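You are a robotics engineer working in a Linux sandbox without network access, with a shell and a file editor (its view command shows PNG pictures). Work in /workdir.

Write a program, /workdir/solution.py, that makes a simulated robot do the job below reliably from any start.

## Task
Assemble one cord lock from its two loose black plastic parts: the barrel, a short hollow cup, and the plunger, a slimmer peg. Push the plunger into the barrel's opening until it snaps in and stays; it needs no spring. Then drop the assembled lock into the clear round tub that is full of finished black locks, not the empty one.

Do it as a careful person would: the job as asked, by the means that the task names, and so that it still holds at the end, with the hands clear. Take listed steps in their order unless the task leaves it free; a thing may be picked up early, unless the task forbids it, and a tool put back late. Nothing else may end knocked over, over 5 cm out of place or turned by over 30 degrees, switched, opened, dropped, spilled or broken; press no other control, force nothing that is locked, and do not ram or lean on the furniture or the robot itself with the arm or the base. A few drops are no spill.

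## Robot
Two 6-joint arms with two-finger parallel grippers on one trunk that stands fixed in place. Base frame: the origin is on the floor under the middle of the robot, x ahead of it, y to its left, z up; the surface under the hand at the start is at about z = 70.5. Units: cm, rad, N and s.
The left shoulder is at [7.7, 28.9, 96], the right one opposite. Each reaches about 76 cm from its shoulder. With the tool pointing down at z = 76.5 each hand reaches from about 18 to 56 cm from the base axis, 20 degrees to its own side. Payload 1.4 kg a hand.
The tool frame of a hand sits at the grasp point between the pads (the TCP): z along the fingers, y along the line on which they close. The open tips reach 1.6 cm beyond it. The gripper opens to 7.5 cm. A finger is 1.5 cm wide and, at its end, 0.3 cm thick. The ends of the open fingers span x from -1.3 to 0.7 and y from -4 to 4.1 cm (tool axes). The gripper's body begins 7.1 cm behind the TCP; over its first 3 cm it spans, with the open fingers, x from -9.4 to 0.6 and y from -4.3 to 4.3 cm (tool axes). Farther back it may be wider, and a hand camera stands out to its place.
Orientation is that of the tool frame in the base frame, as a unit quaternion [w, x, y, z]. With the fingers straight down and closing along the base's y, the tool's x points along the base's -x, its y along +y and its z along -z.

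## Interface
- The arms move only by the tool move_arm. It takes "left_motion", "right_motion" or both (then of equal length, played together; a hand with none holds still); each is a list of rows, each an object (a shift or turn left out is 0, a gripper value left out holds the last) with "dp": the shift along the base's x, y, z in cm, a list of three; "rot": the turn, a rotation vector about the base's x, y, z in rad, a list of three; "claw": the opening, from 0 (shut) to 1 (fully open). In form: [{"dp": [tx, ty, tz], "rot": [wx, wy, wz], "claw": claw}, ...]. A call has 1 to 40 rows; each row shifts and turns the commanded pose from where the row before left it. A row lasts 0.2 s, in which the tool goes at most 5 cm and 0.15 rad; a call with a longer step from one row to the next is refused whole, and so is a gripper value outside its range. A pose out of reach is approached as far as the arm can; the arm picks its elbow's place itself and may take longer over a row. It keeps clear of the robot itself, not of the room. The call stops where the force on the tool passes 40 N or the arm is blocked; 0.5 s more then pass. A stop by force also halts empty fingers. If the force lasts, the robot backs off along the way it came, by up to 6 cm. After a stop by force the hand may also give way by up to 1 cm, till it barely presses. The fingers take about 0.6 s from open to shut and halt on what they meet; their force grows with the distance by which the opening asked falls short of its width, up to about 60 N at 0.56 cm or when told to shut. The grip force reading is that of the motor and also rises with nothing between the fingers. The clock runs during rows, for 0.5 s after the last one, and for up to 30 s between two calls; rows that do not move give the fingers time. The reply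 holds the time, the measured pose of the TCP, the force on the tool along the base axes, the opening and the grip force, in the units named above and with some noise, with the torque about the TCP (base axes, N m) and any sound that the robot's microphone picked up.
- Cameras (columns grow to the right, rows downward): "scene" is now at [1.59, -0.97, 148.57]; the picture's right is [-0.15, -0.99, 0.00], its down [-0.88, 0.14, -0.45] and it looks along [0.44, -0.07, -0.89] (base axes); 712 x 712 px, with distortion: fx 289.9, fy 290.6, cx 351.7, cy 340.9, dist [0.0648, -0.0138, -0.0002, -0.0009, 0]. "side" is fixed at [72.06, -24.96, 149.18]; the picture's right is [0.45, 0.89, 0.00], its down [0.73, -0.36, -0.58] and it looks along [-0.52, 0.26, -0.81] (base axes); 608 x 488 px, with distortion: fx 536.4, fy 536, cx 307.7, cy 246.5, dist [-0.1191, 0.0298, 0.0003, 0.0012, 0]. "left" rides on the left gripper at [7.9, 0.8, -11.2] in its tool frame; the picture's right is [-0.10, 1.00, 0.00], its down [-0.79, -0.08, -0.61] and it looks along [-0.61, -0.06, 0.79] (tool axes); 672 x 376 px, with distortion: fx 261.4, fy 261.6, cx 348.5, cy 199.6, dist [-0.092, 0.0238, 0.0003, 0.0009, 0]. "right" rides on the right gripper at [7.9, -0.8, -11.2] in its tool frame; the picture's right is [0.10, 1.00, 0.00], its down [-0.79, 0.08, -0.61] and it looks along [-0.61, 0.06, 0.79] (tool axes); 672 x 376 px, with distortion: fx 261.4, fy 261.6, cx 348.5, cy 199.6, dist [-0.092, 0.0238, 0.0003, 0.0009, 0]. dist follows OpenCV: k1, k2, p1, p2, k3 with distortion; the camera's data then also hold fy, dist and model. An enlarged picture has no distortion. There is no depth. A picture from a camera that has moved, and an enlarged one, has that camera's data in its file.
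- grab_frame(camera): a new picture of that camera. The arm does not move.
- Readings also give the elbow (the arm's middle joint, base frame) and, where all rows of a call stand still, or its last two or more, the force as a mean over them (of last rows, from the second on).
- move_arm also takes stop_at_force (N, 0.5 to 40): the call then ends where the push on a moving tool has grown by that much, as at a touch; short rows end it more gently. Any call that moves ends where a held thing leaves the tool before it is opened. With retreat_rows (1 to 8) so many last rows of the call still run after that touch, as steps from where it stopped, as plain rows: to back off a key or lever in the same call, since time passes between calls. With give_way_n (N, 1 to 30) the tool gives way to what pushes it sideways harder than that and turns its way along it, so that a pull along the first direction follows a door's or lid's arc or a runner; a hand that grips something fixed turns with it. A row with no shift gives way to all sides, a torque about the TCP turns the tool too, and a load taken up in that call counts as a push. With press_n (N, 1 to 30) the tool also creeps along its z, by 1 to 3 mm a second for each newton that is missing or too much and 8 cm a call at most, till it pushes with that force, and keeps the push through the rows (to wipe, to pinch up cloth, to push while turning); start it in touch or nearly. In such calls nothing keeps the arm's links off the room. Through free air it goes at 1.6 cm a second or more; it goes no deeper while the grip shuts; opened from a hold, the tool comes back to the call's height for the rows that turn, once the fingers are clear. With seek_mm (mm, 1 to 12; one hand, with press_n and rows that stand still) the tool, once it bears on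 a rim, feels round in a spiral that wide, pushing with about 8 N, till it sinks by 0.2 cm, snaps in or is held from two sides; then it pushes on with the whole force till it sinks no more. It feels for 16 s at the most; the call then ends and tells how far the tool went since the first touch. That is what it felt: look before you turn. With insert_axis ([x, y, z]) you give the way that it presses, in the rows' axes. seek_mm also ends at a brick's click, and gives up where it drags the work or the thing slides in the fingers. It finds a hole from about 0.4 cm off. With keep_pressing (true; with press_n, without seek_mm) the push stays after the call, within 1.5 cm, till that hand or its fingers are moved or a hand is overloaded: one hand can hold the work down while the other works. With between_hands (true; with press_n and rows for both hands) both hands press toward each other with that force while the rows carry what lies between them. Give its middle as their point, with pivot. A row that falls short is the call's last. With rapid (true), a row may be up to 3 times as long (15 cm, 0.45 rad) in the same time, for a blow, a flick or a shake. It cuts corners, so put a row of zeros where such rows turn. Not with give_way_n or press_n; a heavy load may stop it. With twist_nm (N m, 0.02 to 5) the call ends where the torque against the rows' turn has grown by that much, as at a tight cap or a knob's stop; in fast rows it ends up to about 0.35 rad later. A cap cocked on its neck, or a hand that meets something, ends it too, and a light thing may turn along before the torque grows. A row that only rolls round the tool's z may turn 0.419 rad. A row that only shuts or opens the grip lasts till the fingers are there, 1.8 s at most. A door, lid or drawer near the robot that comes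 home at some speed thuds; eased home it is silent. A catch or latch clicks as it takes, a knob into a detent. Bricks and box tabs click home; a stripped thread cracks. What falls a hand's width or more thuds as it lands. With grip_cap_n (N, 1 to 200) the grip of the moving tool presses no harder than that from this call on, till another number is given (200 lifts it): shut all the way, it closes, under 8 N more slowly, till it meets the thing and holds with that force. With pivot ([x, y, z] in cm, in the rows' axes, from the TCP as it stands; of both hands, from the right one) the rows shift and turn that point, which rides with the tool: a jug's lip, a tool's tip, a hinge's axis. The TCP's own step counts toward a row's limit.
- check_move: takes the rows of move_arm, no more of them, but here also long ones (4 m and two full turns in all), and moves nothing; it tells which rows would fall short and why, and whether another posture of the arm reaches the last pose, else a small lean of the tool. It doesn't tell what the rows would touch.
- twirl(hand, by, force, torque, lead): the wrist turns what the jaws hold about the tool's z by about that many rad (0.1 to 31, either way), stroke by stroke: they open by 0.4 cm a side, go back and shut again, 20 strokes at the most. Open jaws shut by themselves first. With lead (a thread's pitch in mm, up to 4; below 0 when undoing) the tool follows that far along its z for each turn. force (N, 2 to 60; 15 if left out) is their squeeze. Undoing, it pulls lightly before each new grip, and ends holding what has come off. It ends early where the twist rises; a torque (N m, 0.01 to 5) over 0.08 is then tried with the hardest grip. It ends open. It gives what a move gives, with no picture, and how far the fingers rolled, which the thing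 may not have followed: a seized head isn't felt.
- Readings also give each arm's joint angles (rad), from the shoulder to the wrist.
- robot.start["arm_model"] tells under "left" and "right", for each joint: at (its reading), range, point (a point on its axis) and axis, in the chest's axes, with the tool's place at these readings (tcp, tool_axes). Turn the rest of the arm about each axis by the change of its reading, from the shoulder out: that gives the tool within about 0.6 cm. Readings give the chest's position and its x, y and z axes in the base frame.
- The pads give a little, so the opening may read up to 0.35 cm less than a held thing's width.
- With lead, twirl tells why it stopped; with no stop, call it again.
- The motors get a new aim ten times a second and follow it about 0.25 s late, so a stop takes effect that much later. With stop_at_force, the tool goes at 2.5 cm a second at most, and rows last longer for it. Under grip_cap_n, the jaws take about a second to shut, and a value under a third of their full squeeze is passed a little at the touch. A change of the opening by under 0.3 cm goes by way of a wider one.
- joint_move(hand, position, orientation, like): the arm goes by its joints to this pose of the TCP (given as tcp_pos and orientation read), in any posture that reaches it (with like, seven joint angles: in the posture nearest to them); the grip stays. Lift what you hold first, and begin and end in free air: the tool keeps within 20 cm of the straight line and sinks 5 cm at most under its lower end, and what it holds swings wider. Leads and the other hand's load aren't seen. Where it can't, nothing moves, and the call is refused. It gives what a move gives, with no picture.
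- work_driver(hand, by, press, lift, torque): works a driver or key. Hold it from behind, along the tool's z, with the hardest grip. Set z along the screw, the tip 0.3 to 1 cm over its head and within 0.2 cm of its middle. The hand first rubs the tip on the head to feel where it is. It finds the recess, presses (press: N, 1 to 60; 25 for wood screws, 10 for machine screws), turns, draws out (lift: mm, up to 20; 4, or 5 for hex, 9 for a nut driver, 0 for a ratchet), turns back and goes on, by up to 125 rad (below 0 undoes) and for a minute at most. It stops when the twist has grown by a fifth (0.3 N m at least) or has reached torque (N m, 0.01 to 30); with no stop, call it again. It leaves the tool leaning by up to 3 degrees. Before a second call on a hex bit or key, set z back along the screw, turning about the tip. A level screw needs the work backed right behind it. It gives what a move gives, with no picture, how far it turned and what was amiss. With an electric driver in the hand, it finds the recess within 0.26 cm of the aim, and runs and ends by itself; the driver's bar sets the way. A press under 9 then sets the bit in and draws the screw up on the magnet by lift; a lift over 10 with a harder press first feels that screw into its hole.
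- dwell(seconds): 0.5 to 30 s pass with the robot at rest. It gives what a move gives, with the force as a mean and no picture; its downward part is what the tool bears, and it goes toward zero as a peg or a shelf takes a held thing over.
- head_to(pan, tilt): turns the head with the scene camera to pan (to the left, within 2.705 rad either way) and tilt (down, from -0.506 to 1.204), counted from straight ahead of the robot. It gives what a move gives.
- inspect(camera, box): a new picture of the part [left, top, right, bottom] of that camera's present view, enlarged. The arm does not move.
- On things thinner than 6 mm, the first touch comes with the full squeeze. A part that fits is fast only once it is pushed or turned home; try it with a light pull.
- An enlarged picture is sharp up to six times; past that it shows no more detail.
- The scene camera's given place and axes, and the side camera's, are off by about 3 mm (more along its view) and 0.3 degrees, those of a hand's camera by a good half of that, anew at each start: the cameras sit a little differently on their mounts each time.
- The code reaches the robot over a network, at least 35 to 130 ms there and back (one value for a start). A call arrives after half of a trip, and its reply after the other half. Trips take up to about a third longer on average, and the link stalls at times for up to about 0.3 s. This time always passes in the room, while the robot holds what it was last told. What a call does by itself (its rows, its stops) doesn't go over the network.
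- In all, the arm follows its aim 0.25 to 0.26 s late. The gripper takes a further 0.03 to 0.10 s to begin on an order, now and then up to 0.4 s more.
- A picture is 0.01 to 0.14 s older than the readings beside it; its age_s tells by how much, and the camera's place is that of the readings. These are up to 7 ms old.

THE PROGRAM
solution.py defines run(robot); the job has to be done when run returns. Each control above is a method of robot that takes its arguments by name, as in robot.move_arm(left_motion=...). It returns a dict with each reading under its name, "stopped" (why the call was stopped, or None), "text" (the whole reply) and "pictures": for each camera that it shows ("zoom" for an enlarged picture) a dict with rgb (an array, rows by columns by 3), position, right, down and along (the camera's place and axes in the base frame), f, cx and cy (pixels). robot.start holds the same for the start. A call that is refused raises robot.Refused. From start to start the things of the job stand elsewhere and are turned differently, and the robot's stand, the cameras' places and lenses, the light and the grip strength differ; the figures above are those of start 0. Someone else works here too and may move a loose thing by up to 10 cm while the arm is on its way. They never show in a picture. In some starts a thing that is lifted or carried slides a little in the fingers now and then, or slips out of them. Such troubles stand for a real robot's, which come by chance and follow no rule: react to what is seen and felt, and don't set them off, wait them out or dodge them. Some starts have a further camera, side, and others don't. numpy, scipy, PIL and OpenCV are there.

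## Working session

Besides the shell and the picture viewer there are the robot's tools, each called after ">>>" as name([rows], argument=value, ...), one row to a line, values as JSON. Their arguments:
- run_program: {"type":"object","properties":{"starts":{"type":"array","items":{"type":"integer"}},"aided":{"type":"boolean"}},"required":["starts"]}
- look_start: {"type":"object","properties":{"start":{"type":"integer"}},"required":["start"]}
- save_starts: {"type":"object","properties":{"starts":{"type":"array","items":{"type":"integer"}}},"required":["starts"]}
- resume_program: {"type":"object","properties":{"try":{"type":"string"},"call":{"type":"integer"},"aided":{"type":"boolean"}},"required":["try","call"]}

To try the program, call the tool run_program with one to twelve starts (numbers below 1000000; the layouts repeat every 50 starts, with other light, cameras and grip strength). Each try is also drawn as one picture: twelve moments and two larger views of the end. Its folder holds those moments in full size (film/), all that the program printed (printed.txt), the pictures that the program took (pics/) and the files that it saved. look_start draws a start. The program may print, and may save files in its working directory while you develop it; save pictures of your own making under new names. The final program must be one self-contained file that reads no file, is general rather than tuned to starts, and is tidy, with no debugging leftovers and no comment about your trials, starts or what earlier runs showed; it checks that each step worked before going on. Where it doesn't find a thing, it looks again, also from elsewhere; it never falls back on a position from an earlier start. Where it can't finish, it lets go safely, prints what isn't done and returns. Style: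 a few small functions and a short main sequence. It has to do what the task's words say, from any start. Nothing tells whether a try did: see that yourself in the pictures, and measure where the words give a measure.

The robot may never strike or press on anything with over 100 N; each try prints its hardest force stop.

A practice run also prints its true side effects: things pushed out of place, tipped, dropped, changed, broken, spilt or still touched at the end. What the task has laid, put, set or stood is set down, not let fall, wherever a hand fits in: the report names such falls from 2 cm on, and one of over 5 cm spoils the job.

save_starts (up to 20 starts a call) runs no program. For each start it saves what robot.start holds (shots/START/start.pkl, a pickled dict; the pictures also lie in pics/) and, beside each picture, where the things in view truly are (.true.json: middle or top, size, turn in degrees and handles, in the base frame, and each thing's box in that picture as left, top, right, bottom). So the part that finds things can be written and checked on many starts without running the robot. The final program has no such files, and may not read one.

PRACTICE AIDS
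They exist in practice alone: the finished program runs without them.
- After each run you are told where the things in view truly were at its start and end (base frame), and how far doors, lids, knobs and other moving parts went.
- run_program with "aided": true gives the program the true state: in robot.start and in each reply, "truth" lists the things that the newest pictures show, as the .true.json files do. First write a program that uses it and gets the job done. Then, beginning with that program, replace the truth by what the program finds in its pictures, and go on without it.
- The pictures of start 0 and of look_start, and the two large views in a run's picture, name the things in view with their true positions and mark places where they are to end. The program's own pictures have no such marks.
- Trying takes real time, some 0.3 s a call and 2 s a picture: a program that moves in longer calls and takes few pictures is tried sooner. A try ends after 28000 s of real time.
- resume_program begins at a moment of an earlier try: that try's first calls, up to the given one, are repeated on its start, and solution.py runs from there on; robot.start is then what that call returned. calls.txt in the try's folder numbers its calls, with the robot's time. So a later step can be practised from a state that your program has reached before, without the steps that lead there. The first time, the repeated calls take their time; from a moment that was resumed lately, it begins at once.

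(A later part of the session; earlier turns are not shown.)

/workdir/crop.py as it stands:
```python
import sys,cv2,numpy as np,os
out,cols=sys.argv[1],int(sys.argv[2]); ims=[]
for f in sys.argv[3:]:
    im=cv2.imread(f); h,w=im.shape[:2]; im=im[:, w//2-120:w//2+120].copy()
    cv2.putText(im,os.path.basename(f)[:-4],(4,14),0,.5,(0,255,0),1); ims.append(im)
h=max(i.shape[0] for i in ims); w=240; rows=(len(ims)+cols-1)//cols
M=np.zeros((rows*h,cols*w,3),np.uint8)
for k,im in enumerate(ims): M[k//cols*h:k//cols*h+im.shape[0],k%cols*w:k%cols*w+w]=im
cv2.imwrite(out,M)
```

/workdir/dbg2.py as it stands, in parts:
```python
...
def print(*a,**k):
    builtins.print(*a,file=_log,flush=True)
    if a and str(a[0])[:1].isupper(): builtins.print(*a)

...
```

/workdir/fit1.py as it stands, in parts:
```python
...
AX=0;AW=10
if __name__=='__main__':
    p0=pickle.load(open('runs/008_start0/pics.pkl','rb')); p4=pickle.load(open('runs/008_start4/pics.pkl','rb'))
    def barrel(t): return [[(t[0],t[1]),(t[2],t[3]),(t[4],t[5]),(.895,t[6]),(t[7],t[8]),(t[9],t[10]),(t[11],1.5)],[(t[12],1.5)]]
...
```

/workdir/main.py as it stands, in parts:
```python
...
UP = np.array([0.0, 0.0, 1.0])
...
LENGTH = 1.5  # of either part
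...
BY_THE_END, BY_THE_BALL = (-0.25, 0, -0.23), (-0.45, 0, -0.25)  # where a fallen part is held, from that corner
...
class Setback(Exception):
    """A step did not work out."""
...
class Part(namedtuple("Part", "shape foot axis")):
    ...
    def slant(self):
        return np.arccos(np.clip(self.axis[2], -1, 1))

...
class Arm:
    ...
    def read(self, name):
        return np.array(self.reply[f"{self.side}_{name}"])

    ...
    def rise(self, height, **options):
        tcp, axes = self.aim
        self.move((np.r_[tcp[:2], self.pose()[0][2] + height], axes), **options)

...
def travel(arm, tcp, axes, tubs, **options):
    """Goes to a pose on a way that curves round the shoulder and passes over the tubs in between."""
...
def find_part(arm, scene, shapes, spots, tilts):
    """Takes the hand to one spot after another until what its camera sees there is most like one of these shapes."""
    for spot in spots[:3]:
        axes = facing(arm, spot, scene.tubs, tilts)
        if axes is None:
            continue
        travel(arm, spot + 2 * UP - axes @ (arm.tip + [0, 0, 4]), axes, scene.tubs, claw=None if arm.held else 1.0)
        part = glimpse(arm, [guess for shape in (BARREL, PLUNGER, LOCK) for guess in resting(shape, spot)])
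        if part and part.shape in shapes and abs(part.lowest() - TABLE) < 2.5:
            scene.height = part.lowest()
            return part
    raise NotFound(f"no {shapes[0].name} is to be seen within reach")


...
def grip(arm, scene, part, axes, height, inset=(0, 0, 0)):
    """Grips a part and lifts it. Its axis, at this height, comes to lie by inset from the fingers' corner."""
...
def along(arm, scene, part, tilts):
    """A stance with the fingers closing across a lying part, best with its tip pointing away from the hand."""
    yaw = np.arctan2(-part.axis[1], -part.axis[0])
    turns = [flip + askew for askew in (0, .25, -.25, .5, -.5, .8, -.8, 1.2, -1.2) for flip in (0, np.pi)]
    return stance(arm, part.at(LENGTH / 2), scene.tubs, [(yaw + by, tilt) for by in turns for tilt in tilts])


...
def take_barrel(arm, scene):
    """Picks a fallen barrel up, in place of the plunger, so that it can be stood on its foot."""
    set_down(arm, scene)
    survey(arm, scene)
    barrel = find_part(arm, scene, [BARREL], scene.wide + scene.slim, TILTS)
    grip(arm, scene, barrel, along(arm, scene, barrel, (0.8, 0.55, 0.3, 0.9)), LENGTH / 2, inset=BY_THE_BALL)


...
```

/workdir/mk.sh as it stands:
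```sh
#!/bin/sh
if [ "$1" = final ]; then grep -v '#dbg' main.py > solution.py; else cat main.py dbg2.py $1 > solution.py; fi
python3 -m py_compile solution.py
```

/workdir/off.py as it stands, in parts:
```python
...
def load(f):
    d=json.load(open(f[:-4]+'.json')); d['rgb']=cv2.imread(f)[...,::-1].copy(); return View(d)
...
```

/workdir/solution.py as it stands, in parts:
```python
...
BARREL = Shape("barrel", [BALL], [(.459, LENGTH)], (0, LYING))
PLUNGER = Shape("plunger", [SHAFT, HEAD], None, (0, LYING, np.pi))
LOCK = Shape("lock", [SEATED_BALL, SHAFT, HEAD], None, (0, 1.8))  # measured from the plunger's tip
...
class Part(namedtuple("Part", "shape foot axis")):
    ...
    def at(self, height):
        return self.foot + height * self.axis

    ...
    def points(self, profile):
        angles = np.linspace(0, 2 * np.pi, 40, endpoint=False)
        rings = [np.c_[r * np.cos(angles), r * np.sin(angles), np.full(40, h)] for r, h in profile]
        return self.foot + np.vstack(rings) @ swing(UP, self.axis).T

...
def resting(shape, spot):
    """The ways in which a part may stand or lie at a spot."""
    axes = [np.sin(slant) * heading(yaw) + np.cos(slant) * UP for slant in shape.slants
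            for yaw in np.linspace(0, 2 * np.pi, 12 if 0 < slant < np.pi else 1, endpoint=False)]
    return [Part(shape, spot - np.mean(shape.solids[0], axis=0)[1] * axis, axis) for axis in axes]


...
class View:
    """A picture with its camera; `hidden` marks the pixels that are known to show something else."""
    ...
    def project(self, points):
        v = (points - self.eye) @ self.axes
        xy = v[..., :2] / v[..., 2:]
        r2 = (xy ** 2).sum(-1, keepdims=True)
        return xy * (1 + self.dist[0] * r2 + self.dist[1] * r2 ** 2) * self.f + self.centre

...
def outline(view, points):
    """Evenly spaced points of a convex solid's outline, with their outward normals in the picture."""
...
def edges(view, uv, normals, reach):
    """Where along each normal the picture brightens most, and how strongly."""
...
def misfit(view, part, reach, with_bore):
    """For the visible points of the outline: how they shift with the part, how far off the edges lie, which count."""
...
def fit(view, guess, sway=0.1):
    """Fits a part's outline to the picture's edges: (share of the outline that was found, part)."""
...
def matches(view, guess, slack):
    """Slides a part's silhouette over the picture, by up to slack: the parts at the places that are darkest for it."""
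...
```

View /workdir/v/a.png

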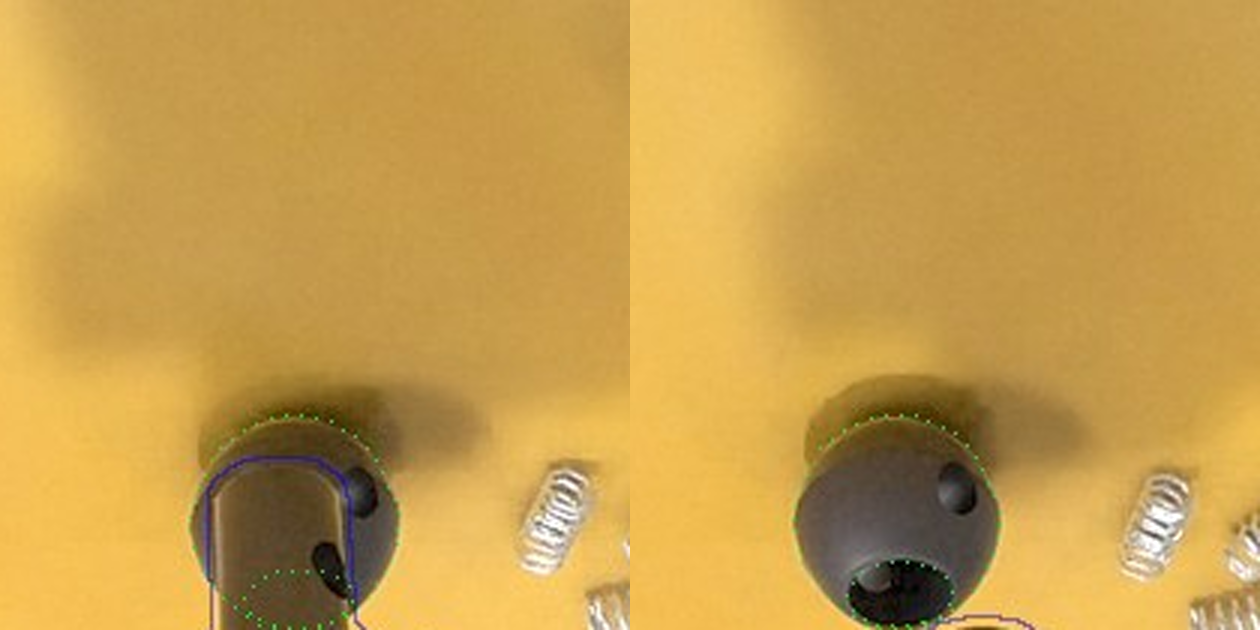

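```bash
cd /workdir && python3 - <<'EOF'
s=open('main.py').read()
def rep(a,b):
    global s
    assert s.count(a)==1,(s.count(a),a)
    s=s.replace(a,b)
rep('''        travel(arm, spot + 2 * UP - axes @ (arm.tip + [0, 0, 4]), axes, scene.tubs, claw=None if arm.held else 1.0)
''','''        hover = spot + (3.5 if arm.held else 2) * UP - axes @ (arm.tip + [0, 0, 4])
        travel(arm, hover, axes, scene.tubs, claw=None if arm.held else 1.0)
''')
rep('''    grip(arm, scene, barrel, along(arm, scene, barrel, (0.8, 0.55, 0.3, 0.9)), LENGTH / 2, inset=BY_THE_BALL)
''','''    if barrel.slant() < 0.6:
        raise Setback("the barrel stands after all")
    grip(arm, scene, barrel, along(arm, scene, barrel, (0.8, 0.55, 0.3, 0.9)), LENGTH / 2, inset=BY_THE_BALL)
''')
open('main.py','w').write(s)
EOF
cat > e_f.py <<'EOF'
import json,fcntl
with open('/workdir/todo.json','r+') as _f:
    fcntl.flock(_f,fcntl.LOCK_EX); _t=json.load(_f); FAULT=[_t.pop(0)]; _f.seek(0); _f.truncate(); json.dump(_t,_f)
print('FAULT',FAULT)
def once(name):
    if FAULT and FAULT[0].split(':')[0]==name:
        f=FAULT.pop(); return float(f.split(':')[1]) if ':' in f else 1
def slip(arm):
    arm.robot.move_arm(left_motion=[{'claw':.4},{'dp':[0,0,0]},{'dp':[0,0,0]}]); arm.robot.move_arm(left_motion=[{'claw':0}]+[{'dp':[0,0,0]}]*4)
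_enter=enter
def enter(arm,barrel,axes,offset):
    o=once('topple')
    r=_enter(arm,barrel,axes,-o if o else offset)
    if once('inbore'): slip(arm)
    return r
_assemble=assemble
def assemble(arm,scene):
    h=once('plunger')
    if h: arm.rise(h-3.5); slip(arm)
    _assemble(arm,scene)
    h=once('lock')
    if h: arm.rise(h-4); slip(arm)
EOF
./mk.sh e_f.py; echo '["topple:0.45","topple:0.45","topple:0.45","plunger:3.5","plunger:6","lock:4","lock:8","inbore"]' > todo.json
```

```text
(no output)
```

>>> run_program(starts=[136,138,9,20,29,31,133,22])

```text
start 136: the program ran to its end; ended at 1173 s after 1081 calls; force stops 0; side effects: none; picture: runs/048_start136/film.png
truly, at the start (base frame, cm): lock barrel middle [44.3, 20.6, 71.2], turned -40.0 degrees; tub of cord locks middle [43.2, -5.5, 73.8], turned -81.0 degrees; bag of springs middle [40.4, -35.2, 71.7]; empty clear tub middle [61.2, -10.5, 73.8], turned -90.0 degrees; lock plunger middle [59.5, 5.0, 71.2], turned -90.0 degrees; kitchen scale tare button middle [61.9, -34.0, 72.4], slid to -0.0 (shut 0.0, open 0.2)
truly, at the end (base frame, cm): lock barrel middle [43.5, 21.0, 71.3], turned -57.0 degrees; tub of cord locks middle [43.2, -5.5, 73.8], turned -81.0 degrees; bag of springs middle [40.4, -35.2, 71.7]; tally count key middle [45.6, -57.7, 72.6], slid to -0.0 (shut 0.0, open 0.2); tally counter middle [47.0, -58.5, 71.5], turned -90.0 degrees; lock plunger middle [39.8, 30.5, 71.2], turned -77.0 degrees
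truly, parts that move: kitchen scale tare button slides from 0 (shut) to 2 (open) mm: -0 at the start, -0 to -0 on the way, -0 at the end; tally count key slides from 0 (shut) to 2 (open) mm: -0 at the start, -0 to -0 on the way, -0 at the end; tally reset key slides from 0 (shut) to 2 (open) mm: -0 at the start, -0 to -0 on the way, -0 at the end; lock spring coils slides from 0 (shut) to 7 (open) mm: 0 at the start, 0 to 0 on the way, 0 at the end
FAULT ['topple:0.45']
MISS 0.06
Trying again: the barrel has gone from under the plunger.
Set down [ 0.65  2.12 -0.82] 0.6502882047652601 [39.15 30.   71.5 ] [ 0.58  0.13 -0.81]
Trying again: the part has gone from under the fingers.
Set down [ 0.64  2.11 -0.83] 0.6373654950139667 [47.7  34.05 71.5 ] [ 0.58  0.02 -0.81]
Trying again: the part has gone from under the fingers.
Set down [ 0.65  2.12 -0.82] 0.6540735281827676 [39.15 30.15 71.5 ] [ 0.6   0.02 -0.8 ]
Trying again: the part has gone from under the fingers.
Set down [ 0.65  2.12 -0.82] 0.6472266911814821 [48.75 34.35 71.5 ] [ 0.59  0.02 -0.81]
Trying again: the part has gone from under the fingers.
Set down [ 0.66  2.13 -0.81] 0.6557046839547125 [39.15 30.15 71.5 ] [ 0.6   0.02 -0.8 ]
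Trying again: the part has gone from under the fingers.
Set down [ 0.66  2.13 -0.81] 0.6561332781864486 [47.25 34.05 71.5 ] [ 0.58  0.14 -0.8 ]
Trying again: the part has gone from under the fingers.
Set down [ 0.64  2.11 -0.83] 0.6438332381105702 [39.15 29.85 71.5 ] [ 0.59  0.02 -0.81]
Trying again: the part has gone from under the fingers.
Set down [ 0.66  2.13 -0.81] 0.6556378061099126 [47.25 34.05 71.5 ] [ 0.6   0.02 -0.8 ]
Trying again: the part has gone from under the fingers.
Set down [ 0.66  2.13 -0.81] 0.6558010033462174 [39.15 30.   71.5 ] [ 0.6   0.02 -0.8 ]
Trying again: the part has gone from under the fingers.
Set down [ 0.67  2.14 -0.8 ] 0.666447173327791 [47.25 34.05 71.5 ] [ 0.61  0.02 -0.79]
Trying again: the part has gone from under the fingers.
Set down [ 0.65  2.12 -0.82] 0.6477954630342846 [39.15 30.3  71.5 ] [ 0.59  0.02 -0.81]
Trying again: the part has gone from under the fingers.
Set down [ 0.65  2.12 -0.82] 0.6495825493077625 [47.25 34.05 71.5 ] [ 0.59  0.02 -0.81]
Trying again: the part has gone from under the fingers.
Set down [ 0.64  2.11 -0.83] 0.6412718588392825 [39.15 30.45 71.5 ] [ 0.58  0.02 -0.81]
Trying again: the part has gone from under the fingers.
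Not done: no lock is assembled or in the tub.

start 138: the program ran to its end; ended at 156 s after 140 calls; force stops 0; side effects: none; picture: runs/048_start138/film.png
truly, at the start (base frame, cm): lock barrel middle [56.5, 7.3, 71.2], turned 7.0 degrees; tub of cord locks middle [41.7, -24.4, 73.8], turned -75.0 degrees; bag of springs middle [40.4, -45.2, 71.7]; empty clear tub middle [61.2, -20.5, 73.8], turned -90.0 degrees
truly, at the end (base frame, cm): lock barrel middle [43.0, -19.4, 74.9], turned -155.0 degrees; tub of cord locks middle [41.6, -24.2, 73.8], turned -75.0 degrees; bag of springs middle [40.4, -45.2, 71.7]; tally count key middle [45.6, -67.7, 72.6], slid to -0.0 (shut 0.0, open 0.2); tally counter middle [47.0, -68.5, 71.5], turned -90.0 degrees; lock plunger middle [42.9, -19.0, 75.6], turned 124.0 degrees
truly, parts that move: tally count key slides from 0 (shut) to 2 (open) mm: -0 at the start, -0 to -0 on the way, -0 at the end; tally reset key slides from 0 (shut) to 2 (open) mm: -0 at the start, -0 to -0 on the way, -0 at the end; kitchen scale tare button slides from 0 (shut) to 2 (open) mm: -0 at the start, -0 to -0 on the way, -0 at the end; lock spring coils slides from 0 (shut) to 7 (open) mm: 0 at the start, 0 to 0 on the way, 0 at the end
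FAULT ['lock:8']
Trying again: the fingers are empty.
Done: the lock is in the tub of finished locks.

start 9: the program ran to its end; ended at 129 s after 100 calls; force stops 0; side effects: none; picture: runs/048_start9/film.png
truly, at the start (base frame, cm): lock barrel middle [36.0, 9.6, 71.2], turned -129.0 degrees; tub of cord locks middle [38.6, -12.1, 73.8], turned 90.0 degrees; empty clear tub middle [61.2, -20.5, 73.8], turned -90.0 degrees; lock plunger middle [59.5, -5.0, 71.2], turned -90.0 degrees; bag of springs middle [40.4, -45.2, 71.7]
truly, at the end (base frame, cm): lock barrel middle [38.0, -8.2, 74.1], turned -166.0 degrees; tub of cord locks middle [38.6, -12.1, 73.8], turned 90.0 degrees; bag of springs middle [40.4, -45.2, 71.7]; tally count key middle [45.6, -67.7, 72.6], slid to -0.0 (shut 0.0, open 0.2); tally counter middle [47.0, -68.5, 71.5], turned -90.0 degrees
truly, parts that move: tally count key slides from 0 (shut) to 2 (open) mm: -0 at the start, -0 to -0 on the way, -0 at the end; tally reset key slides from 0 (shut) to 2 (open) mm: -0 at the start, -0 to -0 on the way, -0 at the end; kitchen scale tare button slides from 0 (shut) to 2 (open) mm: -0 at the start, -0 to -0 on the way, -0 at the end; lock spring coils slides from 0 (shut) to 7 (open) mm: 0 at the start, 0 to 0 on the way, 0 at the end
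FAULT ['plunger:6']
Trying again: the fingers are empty.
Done: the lock is in the tub of finished locks.

start 20: the program ran to its end; ended at 126 s after 110 calls; force stops 0; side effects: none; picture: runs/048_start20/film.png
truly, at the start (base frame, cm): lock barrel middle [60.2, 8.4, 71.2], turned 85.0 degrees; tub of cord locks middle [39.1, -9.5, 73.8], turned 145.0 degrees; bag of springs middle [40.4, -40.2, 71.7]; empty clear tub middle [61.2, -15.5, 73.8], turned -90.0 degrees; lock plunger middle [59.5, 0.0, 71.2], turned -90.0 degrees
truly, at the end (base frame, cm): lock barrel middle [35.6, -7.3, 74.2], turned 110.0 degrees; tub of cord locks middle [39.1, -9.5, 73.8], turned 145.0 degrees; bag of springs middle [40.4, -40.2, 71.7]; tally count key middle [45.6, -62.7, 72.6], slid to -0.0 (shut 0.0, open 0.2); tally counter middle [47.0, -63.5, 71.5], turned -90.0 degrees
truly, parts that move: tally count key slides from 0 (shut) to 2 (open) mm: -0 at the start, -0 to -0 on the way, -0 at the end; tally reset key slides from 0 (shut) to 2 (open) mm: -0 at the start, -0 to -0 on the way, -0 at the end; kitchen scale tare button slides from 0 (shut) to 2 (open) mm: -0 at the start, -0 to -0 on the way, -0 at the end; lock spring coils slides from 0 (shut) to 7 (open) mm: 0 at the start, 0 to 0 on the way, 0 at the end
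FAULT ['plunger:3.5']
Trying again: the fingers are empty.
Done: the lock is in the tub of finished locks.

start 29: the program ran to its end; ended at 333 s after 313 calls; force stops 0; side effects: none; picture: runs/048_start29/film.png
truly, at the start (base frame, cm): lock barrel middle [44.0, 4.3, 71.2], turned -108.0 degrees; tub of cord locks middle [38.8, -17.1, 73.8], turned -161.0 degrees; bag of springs middle [35.4, -40.2, 71.7]; empty clear tub middle [56.2, -15.5, 73.8], turned -90.0 degrees; lock plunger middle [54.5, 0.0, 71.2], turned -90.0 degrees; kitchen scale tare button middle [56.9, -39.0, 72.4], slid to -0.0 (shut 0.0, open 0.2)
truly, at the end (base frame, cm): lock barrel middle [38.4, -12.7, 74.6], turned -177.0 degrees; tub of cord locks middle [38.8, -17.1, 73.8], turned -161.0 degrees; bag of springs middle [35.4, -40.2, 71.7]; tally count key middle [40.6, -62.7, 72.6], slid to -0.0 (shut 0.0, open 0.2); tally counter middle [42.0, -63.5, 71.5], turned -90.0 degrees; kitchen scale tare button middle [56.9, -39.0, 72.4], slid to -0.0 (shut 0.0, open 0.2)
truly, parts that move: kitchen scale tare button slides from 0 (shut) to 2 (open) mm: -0 at the start, -0 to -0 on the way, -0 at the end; tally count key slides from 0 (shut) to 2 (open) mm: -0 at the start, -0 to -0 on the way, -0 at the end; tally reset key slides from 0 (shut) to 2 (open) mm: -0 at the start, -0 to -0 on the way, -0 at the end; lock spring coils slides from 0 (shut) to 7 (open) mm: 0 at the start, 0 to 0 on the way, 0 at the end
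FAULT ['topple:0.45']
MISS 0.06
Trying again: the barrel has gone from under the plunger.
Set down [ 0.53  2.   -0.94] 0.5289424520171382 [48.9  31.65 71.5 ] [ 0.51  0.08 -0.86]
Set down [-0.17  1.3  -1.64] -0.17137854074079906 [39.15 30.   71.5 ] [-0.15 -0.06 -0.99]
Trying again: the barrel has fallen over.
Set down [ 0.54  2.01 -0.93] 0.5448306086580721 [38.55 24.15 71.5 ] [ 0.53 -0.02 -0.85]
Trying again: no barrel is to be seen within reach.
Done: the lock is in the tub of finished locks.

start 31: the program ran to its end; ended at 150 s after 133 calls; force stops 0; side effects: none; picture: runs/048_start31/film.png
truly, at the start (base frame, cm): lock barrel middle [48.1, 4.9, 71.2], turned -115.0 degrees; tub of cord locks middle [36.1, -14.9, 73.8], turned 152.0 degrees; bag of springs middle [40.4, -40.2, 71.7]; empty clear tub middle [61.2, -15.5, 73.8], turned -90.0 degrees; lock plunger middle [59.5, 0.0, 71.2], turned -90.0 degrees
truly, at the end (base frame, cm): lock barrel middle [34.3, -14.0, 74.7], turned 161.0 degrees; tub of cord locks middle [36.1, -14.9, 73.8], turned 152.0 degrees; bag of springs middle [40.4, -40.2, 71.7]; tally count key middle [45.6, -62.7, 72.6], slid to -0.0 (shut 0.0, open 0.2); tally counter middle [47.0, -63.5, 71.5], turned -90.0 degrees; lock plunger middle [33.6, -14.0, 75.2], turned -135.0 degrees
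truly, parts that move: tally count key slides from 0 (shut) to 2 (open) mm: -0 at the start, -0 to -0 on the way, -0 at the end; tally reset key slides from 0 (shut) to 2 (open) mm: -0 at the start, -0 to -0 on the way, -0 at the end; kitchen scale tare button slides from 0 (shut) to 2 (open) mm: -0 at the start, -0 to -0 on the way, -0 at the end; lock spring coils slides from 0 (shut) to 7 (open) mm: 0 at the start, 0 to 0 on the way, 0 at the end
FAULT ['lock:4']
Trying again: the fingers are empty.
Done: the lock is in the tub of finished locks.

start 133: the program ran to its end; ended at 355 s after 189 calls; force stops 0; side effects: plunger tipped; picture: runs/048_start133/film.png
truly, at the start (base frame, cm): lock barrel middle [50.9, 8.6, 71.2], turned -80.0 degrees; tub of cord locks middle [41.5, -10.1, 73.8], turned -173.0 degrees; bag of springs middle [40.4, -40.2, 71.7]; empty clear tub middle [61.2, -15.5, 73.8], turned -90.0 degrees; lock plunger middle [59.5, 0.0, 71.2], turned -90.0 degrees
truly, at the end (base frame, cm): lock barrel middle [56.6, 6.7, 71.2], turned -105.0 degrees; tub of cord locks middle [41.5, -10.1, 73.8], turned -173.0 degrees; bag of springs middle [40.4, -40.2, 71.7]; tally count key middle [45.6, -62.7, 72.6], slid to -0.0 (shut 0.0, open 0.2); tally counter middle [47.0, -63.5, 71.5], turned -90.0 degrees
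truly, parts that move: tally count key slides from 0 (shut) to 2 (open) mm: -0 at the start, -0 to -0 on the way, -0 at the end; tally reset key slides from 0 (shut) to 2 (open) mm: -0 at the start, -0 to -0 on the way, -0 at the end; kitchen scale tare button slides from 0 (shut) to 2 (open) mm: -0 at the start, -0 to -0 on the way, -0 at the end; lock spring coils slides from 0 (shut) to 7 (open) mm: 0 at the start, 0 to 0 on the way, 0 at the end
FAULT ['inbore']
Trying again: the fingers are empty.
Trying again: the part has gone from under the fingers.
Trying again: the part has gone from under the fingers.
Trying again: the part has gone from under the fingers.
Trying again: the part has gone from under the fingers.
Trying again: the fingers are empty.
Trying again: the part has gone from under the fingers.
Trying again: the part has gone from under the fingers.
Trying again: the part has gone from under the fingers.
Trying again: the part has gone from under the fingers.
Trying again: the part has gone from under the fingers.
Trying again: no plunger is to be seen within reach.
Trying again: the part has gone from under the fingers.
Trying again: the part has gone from under the fingers.
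Not done: no lock is assembled or in the tub.

start 22: the program ran to its end; ended at 949 s after 858 calls; force stops 0; side effects: none; picture: runs/048_start22/film.png
truly, at the start (base frame, cm): lock barrel middle [59.8, 0.0, 71.2], turned 129.0 degrees; tub of cord locks middle [38.0, -24.3, 73.8], turned 38.0 degrees; lock plunger middle [59.5, -5.0, 71.2], turned -90.0 degrees; bag of springs middle [40.4, -45.2, 71.7]
truly, at the end (base frame, cm): lock barrel middle [60.5, -0.3, 71.2], turned 130.0 degrees; tub of cord locks middle [38.0, -24.3, 73.8], turned 38.0 degrees; bag of springs middle [40.4, -45.2, 71.7]; tally count key middle [45.6, -67.7, 72.6], slid to -0.0 (shut 0.0, open 0.2); lock plunger middle [39.2, 23.9, 71.2], turned 31.0 degrees; tally counter middle [47.0, -68.5, 71.5], turned -90.0 degrees
truly, parts that move: tally count key slides from 0 (shut) to 2 (open) mm: -0 at the start, -0 to -0 on the way, -0 at the end; tally reset key slides from 0 (shut) to 2 (open) mm: -0 at the start, -0 to -0 on the way, -0 at the end; kitchen scale tare button slides from 0 (shut) to 2 (open) mm: -0 at the start, -0 to -0 on the way, -0 at the end; lock spring coils slides from 0 (shut) to 7 (open) mm: 0 at the start, 0 to 0 on the way, 0 at the end
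FAULT ['topple:0.45']
Trying again: no barrel is to be seen within reach.
MISS 0.06
Set down [ 0.67  2.14 -0.8 ] 0.6665060326085097 [42.15 27.3  71.5 ] [ 0.63  0.01 -0.78]
Trying again: the plunger has turned in the fingers.
Set down [ 0.54  2.01 -0.93] 0.543963420454951 [48.75 33.6  71.5 ] [ 0.53  0.01 -0.85]
Trying again: the barrel is out of reach with this grip.
Set down [ 0.55  2.02 -0.92] 0.549909284412692 [40.65 24.6  71.5 ] [ 0.54  0.02 -0.84]
Trying again: the barrel is out of reach with this grip.
Set down [ 0.56  2.03 -0.91] 0.558994375121816 [48.9 31.8 71.5] [ 0.55  0.01 -0.84]
Trying again: the barrel is out of reach with this grip.
Set down [ 0.56  2.03 -0.91] 0.5611881862391233 [40.2  24.15 71.5 ] [ 0.55  0.01 -0.84]
Trying again: the barrel is out of reach with this grip.
Set down [ 0.55  2.02 -0.92] 0.5536014441636103 [48.9  31.35 71.5 ] [ 0.53  0.12 -0.84]
Trying again: the barrel is out of reach with this grip.
Set down [ 0.56  2.03 -0.91] 0.5586159678880658 [39.9  24.15 71.5 ] [ 0.54  0.02 -0.84]
Trying again: the barrel is out of reach with this grip.
Set down [ 0.54  2.01 -0.93] 0.5428555888744837 [48.9 31.2 71.5] [ 0.53  0.01 -0.85]
Trying again: the barrel is out of reach with this grip.
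Set down [ 0.54  2.01 -0.93] 0.5399115090744107 [39.6  24.15 71.5 ] [ 0.53  0.01 -0.85]
Trying again: the barrel is out of reach with this grip.
Set down [ 0.54  2.01 -0.93] 0.5408003100830303 [48.9  31.05 71.5 ] [ 0.53  0.01 -0.85]
Trying again: the barrel is out of reach with this grip.
Set down [ 0.53  2.   -0.94] 0.5292888284845638 [39.75 24.15 71.5 ] [ 0.5   0.12 -0.86]
Trying again: the barrel is out of reach with this grip.
Set down [ 0.54  2.01 -0.93] 0.5424752117138585 [48.9  31.05 71.5 ] [ 0.52  0.12 -0.85]
Trying again: the barrel is out of reach with this grip.
Set down [ 0.53  2.   -0.94] 0.5322321285214793 [39.75 24.15 71.5 ] [ 0.52  0.01 -0.85]
Trying again: the barrel is out of reach with this grip.
Not done: no lock is assembled or in the tub.
```

```bash
cd /workdir && R=runs/048_start136; grep -B7 -m1 "gone from under the fingers" $R/log.txt | cut -c1-130; echo; R=runs/048_start22; head -60 $R/log.txt | cut -c1-130; echo; R=runs/048_start133; grep -A42 -m1 "are empty" $R/log.txt | cut -c1-130
```

```text
Set down [ 0.65  2.12 -0.82] 0.6502882047652601 [39.15 30.   71.5 ] [ 0.58  0.13 -0.81]
touch [77.46 77.32 77.08 76.82 76.59 76.36 76.12 75.76 75.56 75.23 75.02 74.73 74.48 74.29 74.07 73.76 73.59 73.19 73.07 72.84 72.
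spot [43.65 20.85 71.25] core -1.49 flank -1.21 around -0.07
spot [39.   29.85 71.25] core -1.35 flank -0.64 around -0.04
 m30 0.95 barrel [43.88 21.68 70.87] [-28.6 -48.7  -9.8] [0.91 0.85 0.85]
 m31 0.81 barrel [44.19 21.61 70.67] [-28.2 -49.   -9.1] []
 m32 0.47 barrel [44.31 21.6  70.81] [-24.6 -50.2 -12.8] []
Trying again: the part has gone from under the fingers.

FAULT ['topple:0.45']
tip [0.03 0.06 0.12] 0.002237787700248184
spot [59.1  -0.45 71.25] core -1.50 flank -1.47 around -0.30
spot [58.5  -5.4  71.25] core -1.41 flank -0.42 around 0.01
spot [ 44.4  -26.7   71.25] core -1.29 flank -0.64 around -0.60
 m1 0.97 plunger [59.84 -6.62 71.79] [-1.3 -0.4 57.3] []
 m2 0.95 plunger [60.02 -6.7  71.41] [-2.8  0.1 57.2] []
 m3 0.86 plunger [59.81 -6.65 71.48] [-4.6  1.5 57.1] []
grip miss [-0.32  0.07 -1.45] calls 7
 m4 0.86 plunger [59.76 -6.67 71.5 ] [-4.6  1.8 57.1] []
grip miss [-0.24  0.12 -0.17] calls 12
 m5 0.82 plunger [59.71 -6.62 71.47] [-4.5  1.6 57.1] []
grip miss [ 0.08 -0.1   0.21] calls 15
 m6 0.87 plunger [59.75 -6.7  71.5 ] [-4.6  1.8 57.1] []
grip miss [-0.1   0.06 -0.03] calls 17
 m7 0.99 plunger [59.19 -6.34 73.96] [-2.7 -0.1 57.2] []
 held [1.16 0.05 2.37] [-0.6  -0.01 -0.8 ] width 0.94
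 m8 0.99 plunger [59.18 -6.33 73.96] [-2.1 -0.5 57.3] []
 held [1.17 0.05 2.36] [-0.61 -0.01 -0.79] width 0.94
 m9 0.99 lock [60.54 -1.31 72.38] [ 48.7 -27.6 -12.2] [0.95 0.89 0.87]
 m10 0.32 lock [60.88 -2.14 71.8 ] [ 55.8   0.  -13.1] []
Trying again: no barrel is to be seen within reach.
spot [59.1  -0.45 71.25] core -1.48 flank -1.45 around -0.28
spot [ 44.4  -26.85  71.25] core -1.29 flank -0.61 around -0.58
spot [42.9  28.35 71.25] core -1.56 flank -1.38 around -1.15
 m11 0.00 []
 m12 1.00 plunger [41.71 27.12 74.28] [ 3.9 -1.  57.2] []
 held [1.17 0.05 2.35] [-0.61 -0.01 -0.79] width 0.94
 m13 0.98 barrel [60.25 -1.38 71.62] [-1.2 -0.2 57.3] [0.96 0.85 0.85]
lean 0.3
 m14 0.96 barrel [60.09 -1.17 71.76] [-3.6  0.5 57.2] []
 m15 1.00 plunger [60.77 -1.93 74.32] [-16.2   8.   54.4] []
 held [1.16 0.04 2.36] [-0.61 -0.01 -0.79] width 0.94
entry ahead 1.523 radial -0.416 side 0.279 calls 26 [1.16 0.04 2.36]
 m16 0.84 barrel [60.04 -1.06 71.96] [-5.  -1.4 57.1] []
 m17 0.98 plunger [59.59 -1.15 73.37] [-12.9   6.3  55.5] []
 held [1.21 0.05 2.29] [-0.61 -0.01 -0.79] width 0.94
entry ahead -0.112 radial -0.288 side 0.202 calls 34 [1.21 0.05 2.29]
 m18 0.98 barrel [60.4  -1.11 71.89] [-4.   0.5 57.2] []
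 m19 1.00 plunger [59.85 -1.05 73.77] [-13.1   5.9  55.5] []
 held [1.18 0.05 2.34] [-0.61 -0.01 -0.79] width 0.94
entry ahead 0.631 radial 0.429 side 0.186 calls 38 [1.18 0.05 2.34]
 m20 0.98 barrel [60.3  -1.12 71.74] [-4.   0.5 57.2] []
 m21 1.00 plunger [60.31 -1.23 73.9 ] [-14.3   6.3  55.1] []
 held [1.17 0.04 2.35] [-0.62 -0.01 -0.79] width 0.94
entry ahead 1.029 radial 0.164 side 0.053 calls 50 [1.17 0.04 2.35]
 m22 0.99 barrel [60.28 -1.13 71.75] [-4.   0.6 57.2] []
 m23 1.00 plunger [60.14 -1.09 73.57] [-13.8   5.9  55.3] []
 held [1.18 0.05 2.34] [-0.62 -0.01 -0.79] width 0.94
entry ahead 0.509 radial -0.020 side -0.002 calls 53 [1.18 0.05 2.34]
 m24 0.98 barrel [60.13 -1.07 71.77] [-4.1  0.2 57.1] []
depth 0.353 far -0.561 aside 0.001 share 1.00 angle 9.6 [ 0.02  0.   -0.03]
 m26 0.94 barrel [59.72 -0.83 71.82] [-4.4 -0.1 57.1] []
depth 0.967 far -0.751 aside 0.009 share 0.57 angle 7.9 [-0.01  0.    0.02]
 m28 0.95 barrel [59.89 -1.12 71.77] [-2.7 -0.2 57.2] []
depth 2.691 far -1.935 aside -0.091 share 0.76 angle 0.9 [-0.29 -0.01  0.2 ]
 m30 0.00 []
MISS 0.06
 m31 0.66 plunger [56.69  1.01 73.89] [ 0.4 -2.8 57.2] []
 m32 0.65 plunger [56.02  1.47 74.23] [ 28.7 -20.4  45.2] []

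Trying again: the fingers are empty.
spot [57.75  4.5  71.25] core -1.58 flank -1.15 around -0.09
spot [60.3   0.9  71.25] core -1.27 flank -0.72 around -0.01
 m14 0.81 plunger [60.46  0.71 69.63] [28.6 49.1  6.9] []
 m15 0.71 plunger [60.77  1.47 70.71] [27.4 49.9  6.6] []
 m16 0.50 plunger [60.91  1.55 70.68] [24.7 51.4  5.7] []
Trying again: the part has gone from under the fingers.
spot [57.75  4.5  71.25] core -1.57 flank -1.13 around -0.09
spot [60.3   0.9  71.25] core -1.30 flank -0.72 around -0.02
 m17 0.79 plunger [60.49  0.7  69.58] [28.7 49.1  7.1] []
 m18 0.68 plunger [60.71  1.42 70.56] [27.6 49.7  6.8] []
Trying again: the part has gone from under the fingers.
spot [57.75  4.5  71.25] core -1.58 flank -1.15 around -0.09
spot [60.3   0.9  71.25] core -1.30 flank -0.72 around -0.01
 m19 0.76 plunger [60.43  0.7  69.62] [28.5 49.3  6.7] [0.71]
 m20 0.69 plunger [60.78  1.33 70.6 ] [28.1 49.5  6.9] []
Trying again: the part has gone from under the fingers.
spot [57.75  4.5  71.25] core -1.58 flank -1.14 around -0.09
spot [60.3   0.9  71.25] core -1.27 flank -0.72 around -0.02
 m21 0.82 plunger [60.44  0.68 69.63] [28.4 49.2  7. ] []
 m22 0.66 plunger [60.75  1.27 70.64] [28.2 49.4  6.7] []
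Trying again: the part has gone from under the fingers.
spot [57.75  4.5  71.25] core -1.58 flank -1.12 around -0.09
spot [60.3   0.9  71.25] core -1.29 flank -0.73 around -0.02
 m23 0.97 lock [58.75  4.37 69.85] [ 48.5 -28.5 -11. ] [0.96 0.83 0.82]
 m24 1.00 lock [59.19  4.51 70.12] [ 48.5 -28.3 -11.2] []
 m25 0.88 lock [59.32  4.48 70.21] [ 48.6 -28.1 -11.2] []
grip miss [ 0.8  -0.17 -0.08] calls 52
 m26 0.83 lock [59.27  4.54 70.22] [ 48.7 -28.  -11.1] []
grip miss [-0.04  0.2  -0.03] calls 56
 m27 0.83 lock [59.25  4.45 70.28] [ 48.8 -27.9 -10.9] []
grip miss [ 0.06 -0.05  0.09] calls 73
Trying again: the fingers are empty.
spot [56.4   6.75 71.25] core -1.59 flank -1.45 around -0.21
spot [60.3   0.9  71.25] core -1.24 flank -0.72 around -0.01
 m28 0.77 plunger [60.39  0.72 69.62] [28.9 49.1  6.1] []
 m29 0.66 plunger [60.76  1.21 70.6 ] [28.5 49.3  6. ] []
Trying again: the part has gone from under the fingers.
spot [56.4   6.75 71.25] core -1.58 flank -1.45 around -0.20
spot [60.3   0.9  71.25] core -1.29 flank -0.74 around -0.01
 m30 0.76 plunger [60.36  0.72 69.66] [29.  49.   6.3] []
 m31 0.71 plunger [60.72  1.41 70.66] [27.9 49.6  6.5] []
 m32 0.49 plunger [60.99  1.59 70.69] [25.2 51.1  5.8] []
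```

```bash
cd /workdir && A=runs/048_start136; B=runs/048_start22; C=runs/048_start133; python3 crop.py v/a.png 6 $A/d030_m.jpg $A/d031_m.jpg $A/d032_m.jpg $B/d009_m.jpg $B/d013_m.jpg $B/d016_m.jpg $B/d024_m.jpg $B/d026_m.jpg $B/d031_m.jpg $C/d014_m.jpg $C/d015_m.jpg $C/d016_m.jpg $C/d023_m.jpg $C/d024_m.jpg $C/d026_m.jpg $C/d027_m.jpg $C/d012_m.jpg $C/d010_m.jpg
```

```text
(no output)
```

View /workdir/v/a.png

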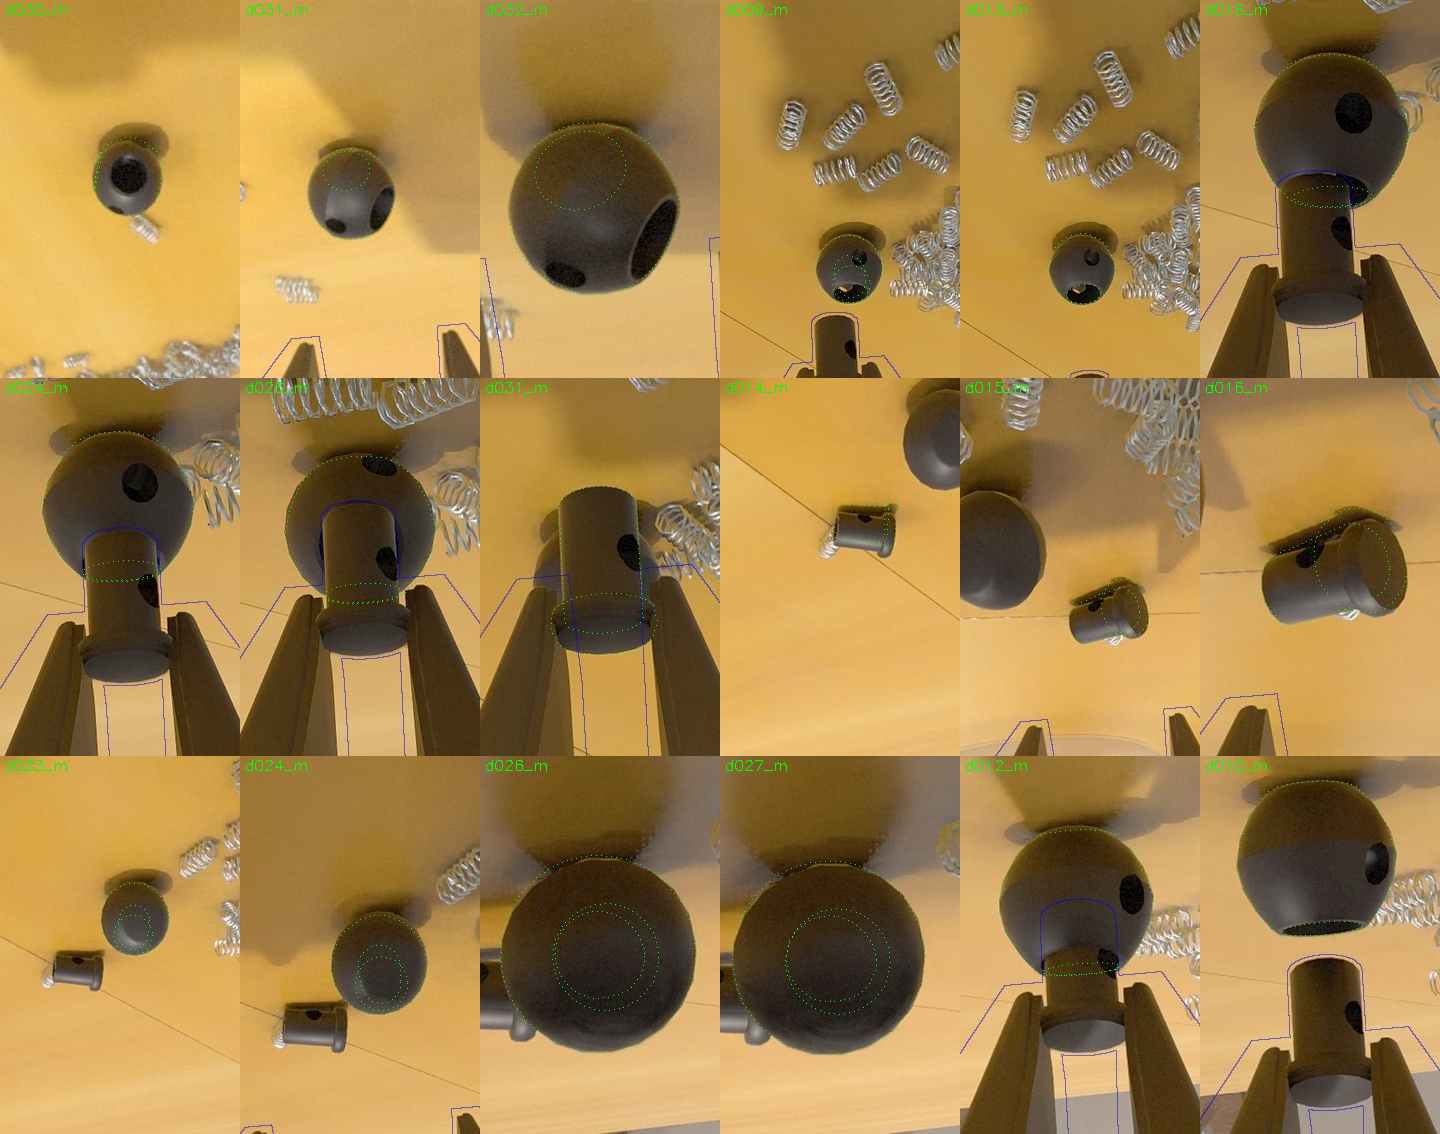

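```bash
cd /workdir && python3 - <<'EOF'
import json,glob,re,numpy as np
L=json.load(open('layouts.json')); print(type(L), str(L)[:300])
EOF
ls runs | sed 's/_start.*//' | uniq -c | tr '\n' ' '; cat runs/029_start135/printed.txt | head; ls runs/029_start135 | grep -v jpg
```

```text
<class 'dict'> {'0': {'B': [37.7, 8.3], 'P': [54.5, 0.0], 'U': [35.5, -17.6]}, '1': {'B': [66.6, 3.7], 'P': [64.5, -5.0], 'U': [41.3, -19.6]}, '2': {'B': [43.3, 19.8], 'P': [64.5, 5.0], 'U': [40.0, -8.5]}, '4': {'B': [36.3, 8.5], 'P': [54.5, 0.0], 'U': [31.3, -12.5]}, '5': {'B': [47.0, 4.2], 'P': [54.5, -5.0], 'U'
      1 003       1 004       1 005       2 006       2 007       2 008       1 009       1 010       1 011       1 012       1 013       9 014       2 015       2 016       1 017       1 018       1 019       4 020       2 021       2 022      12 023       1 024       1 025      12 026       1 027      12 028      12 029       1 030       1 031       8 032       1 033       1 034       1 035       1 036       1 037       1 038       1 039       1 040       1 041       1 042       1 043       1 044       1 045       1 046       6 047       8 048 Done: the lock is in the tub of finished locks.
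calls.txt
film
film.png
log.txt
pics
printed.txt
solution.py
```

```bash
cd /workdir && python3 - <<'EOF'
import json,glob,re,numpy as np
L=json.load(open('layouts.json'))
for d in sorted(glob.glob('runs/02[3689]_*')+glob.glob('runs/03[2]_*')+glob.glob('runs/04[78]_*')):
    n=int(d.split('start')[1]); l=L.get(str(n%50))
    try: t=open(d+'/log.txt').read()
    except: continue
    if not l: continue
    out=[]
    for k,name in (('B','barrel'),('P','plunger')):
        m=re.search(r' m\d+ [\d.]+ %s \[\s*(\S+)\s+(\S+)'%name,t)
        if m and l.get(k): out.append(np.hypot(float(m[1])-l[k][0],float(m[2])-l[k][1]))
    m=re.search(r'tubs again.*\)\] \[\s*(\S+)\s+(\S+)',t)
    if m: out.append(np.hypot(float(m[1])-l['U'][0],float(m[2])-l['U'][1]))
    print(d[5:],np.round(out,1),end='; ') if out and max(out)>1.8 else print('.',end='')
EOF
```

```text
.........023_start8 [2.5 0.9 0.2]; ..........................................................
```

```bash
cd /workdir && ./mk.sh final && cp solution.py clean.py && ./mk.sh e_f.py && cat > t7.py <<'EOF'
import pickle,glob,sys,time,numpy as np,cv2
import clean as M
from clean import *
np.set_printoptions(precision=2,suppress=True,linewidth=200)
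def load(f):
    d,spot=pickle.load(open(f,'rb')); v=View.__new__(View); v.__dict__.update(d); return v,spot
if __name__=='__main__':
  for f in ['runs/048_start22/k009.pkl','runs/048_start136/k030.pkl','runs/048_start133/k023.pkl','runs/048_start133/k014.pkl']:
    v,spot=load(f); res=[]
    t=time.time()
    for sh in (BARREL,PLUNGER,LOCK):
        for g in resting(sh,spot):
            if sh.bore and g.axis@(v.eye-g.foot)<0: continue
            for st in matches(v,g,3.5):
                share,p=fit(v,st); res.append((share,p))
    print(f,time.time()-t,len(res))
    for share,p in sorted(res,key=lambda r:-r[0])[:6]:
        out=[]
        pts,n=outline(v,p.points(p.shape.solids[0])); m,s=edges(v,v.project(pts),n,2); out.append(np.percentile(s,[10,50,90]))
        if p.shape.bore:
            pts,n=outline(v,p.points(p.shape.bore)); m,s=edges(v,v.project(pts),n,2); out.append(np.percentile(s,[10,50,90]))
        print('  %.2f'%share,p.shape.name,p.at(.75),p.axis,len(misfit(v,p,2,True)[1]),*out)
EOF
python3 t7.py
```

```text
runs/048_start22/k009.pkl 1.1136295795440674 55
  1.00 lock [61.18 -1.67 72.22] [ 0.85 -0.48 -0.21] 57 [0.42 1.74 3.03]
  0.96 barrel [60.41 -1.22 72.43] [-0.02 -0.    1.  ] 83 [0.04 1.78 2.99] [0.56 1.59 3.03]
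  0.89 barrel [59.48 -0.64 73.02] [0.49 0.86 0.17] 47 [0.25 1.52 2.95] [-0.54  0.52  1.97]
  0.88 barrel [59.55 -0.75 72.96] [-0.5  -0.85  0.17] 48 [0.18 1.49 2.93] [-0.47  0.22  1.7 ]
  0.85 barrel [60.45 -1.25 72.42] [-0.01  0.99  0.17] 80 [0.38 1.63 2.99] [0.03 0.29 2.  ]
  0.81 barrel [60.25 -1.11 72.55] [0.44 0.76 0.49] 81 [0.03 1.7  2.92] [-0.09  1.28  2.13]
runs/048_start136/k030.pkl 1.1243007183074951 51
  0.96 barrel [43.51 21.05 70.74] [-0.5  -0.85 -0.17] 49 [0.14 1.07 1.87] [-0.37  0.5   1.33]
  0.92 barrel [43.61 20.98 70.67] [-0.    0.99 -0.17] 48 [0.09 1.14 1.89] [-0.25  0.1   1.01]
  0.88 barrel [44.34 20.81 70.1 ] [-0.48  0.85  0.21] 91 [0.3  1.41 1.92] [0.04 0.22 1.26]
  0.86 barrel [44.09 20.86 70.27] [-0.78  0.4   0.49] 101 [0.04 1.37 1.91] [0.16 0.53 1.04]
  0.86 barrel [43.91 20.93 70.42] [-0.99  0.01  0.17] 97 [0.02 1.37 1.92] [0.05 0.18 0.52]
  0.84 barrel [44.33 20.8  70.09] [-0.99 -0.01 -0.17] 88 [0.26 1.39 1.9 ] [-0.21  0.14  0.47]
runs/048_start133/k023.pkl 1.629230260848999 94
  1.00 lock [59.38  4.   69.71] [ 0.85 -0.5  -0.19] 61 [0.26 1.85 2.04]
  0.96 barrel [57.59  5.03 70.47] [0.48 0.86 0.18] 51 [0.16 1.67 2.  ] [-0.61  0.25  1.81]
  0.83 barrel [58.4   4.55 70.03] [-0.44 -0.75  0.48] 85 [0.15 1.77 2.02] [-0.05  1.04  2.  ]
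  0.82 barrel [58.88  4.31 69.77] [-0.85 -0.5   0.17] 84 [0.26 1.82 2.03] [0.   0.2  2.04]
  0.81 barrel [58.75  4.41 69.84] [0.01 0.99 0.16] 84 [0.24 1.81 2.02] [0.   0.35 1.93]
  0.81 barrel [58.44  4.55 70.01] [0. 0. 1.] 84 [0.21 1.8  2.04] [-0.07  0.6   1.94]
runs/048_start133/k014.pkl 1.2752184867858887 55
  0.82 plunger [60.84  1.35 69.72] [0.5  0.86 0.12] 84 [0.14 0.78 1.64]
  0.67 plunger [60.67  1.46 70.12] [-0.99 -0.    0.11] 80 [0.09 0.6  2.24]
  0.62 plunger [60.61  1.34 69.87] [0.01 0.99 0.12] 86 [0.16 0.53 1.51]
  0.60 barrel [60.69  1.49 69.58] [0.51 0.85 0.16] 50 [0.01 0.28 1.93] [-0.77  0.05  2.41]
  0.58 plunger [60.66  1.4  69.84] [-0.52 -0.85  0.06] 87 [0.14 0.79 2.14]
  0.58 barrel [60.79  1.26 69.59] [0.01 0.87 0.49] 90 [0.02 0.11 1.55] [0.04 0.56 2.24]
```

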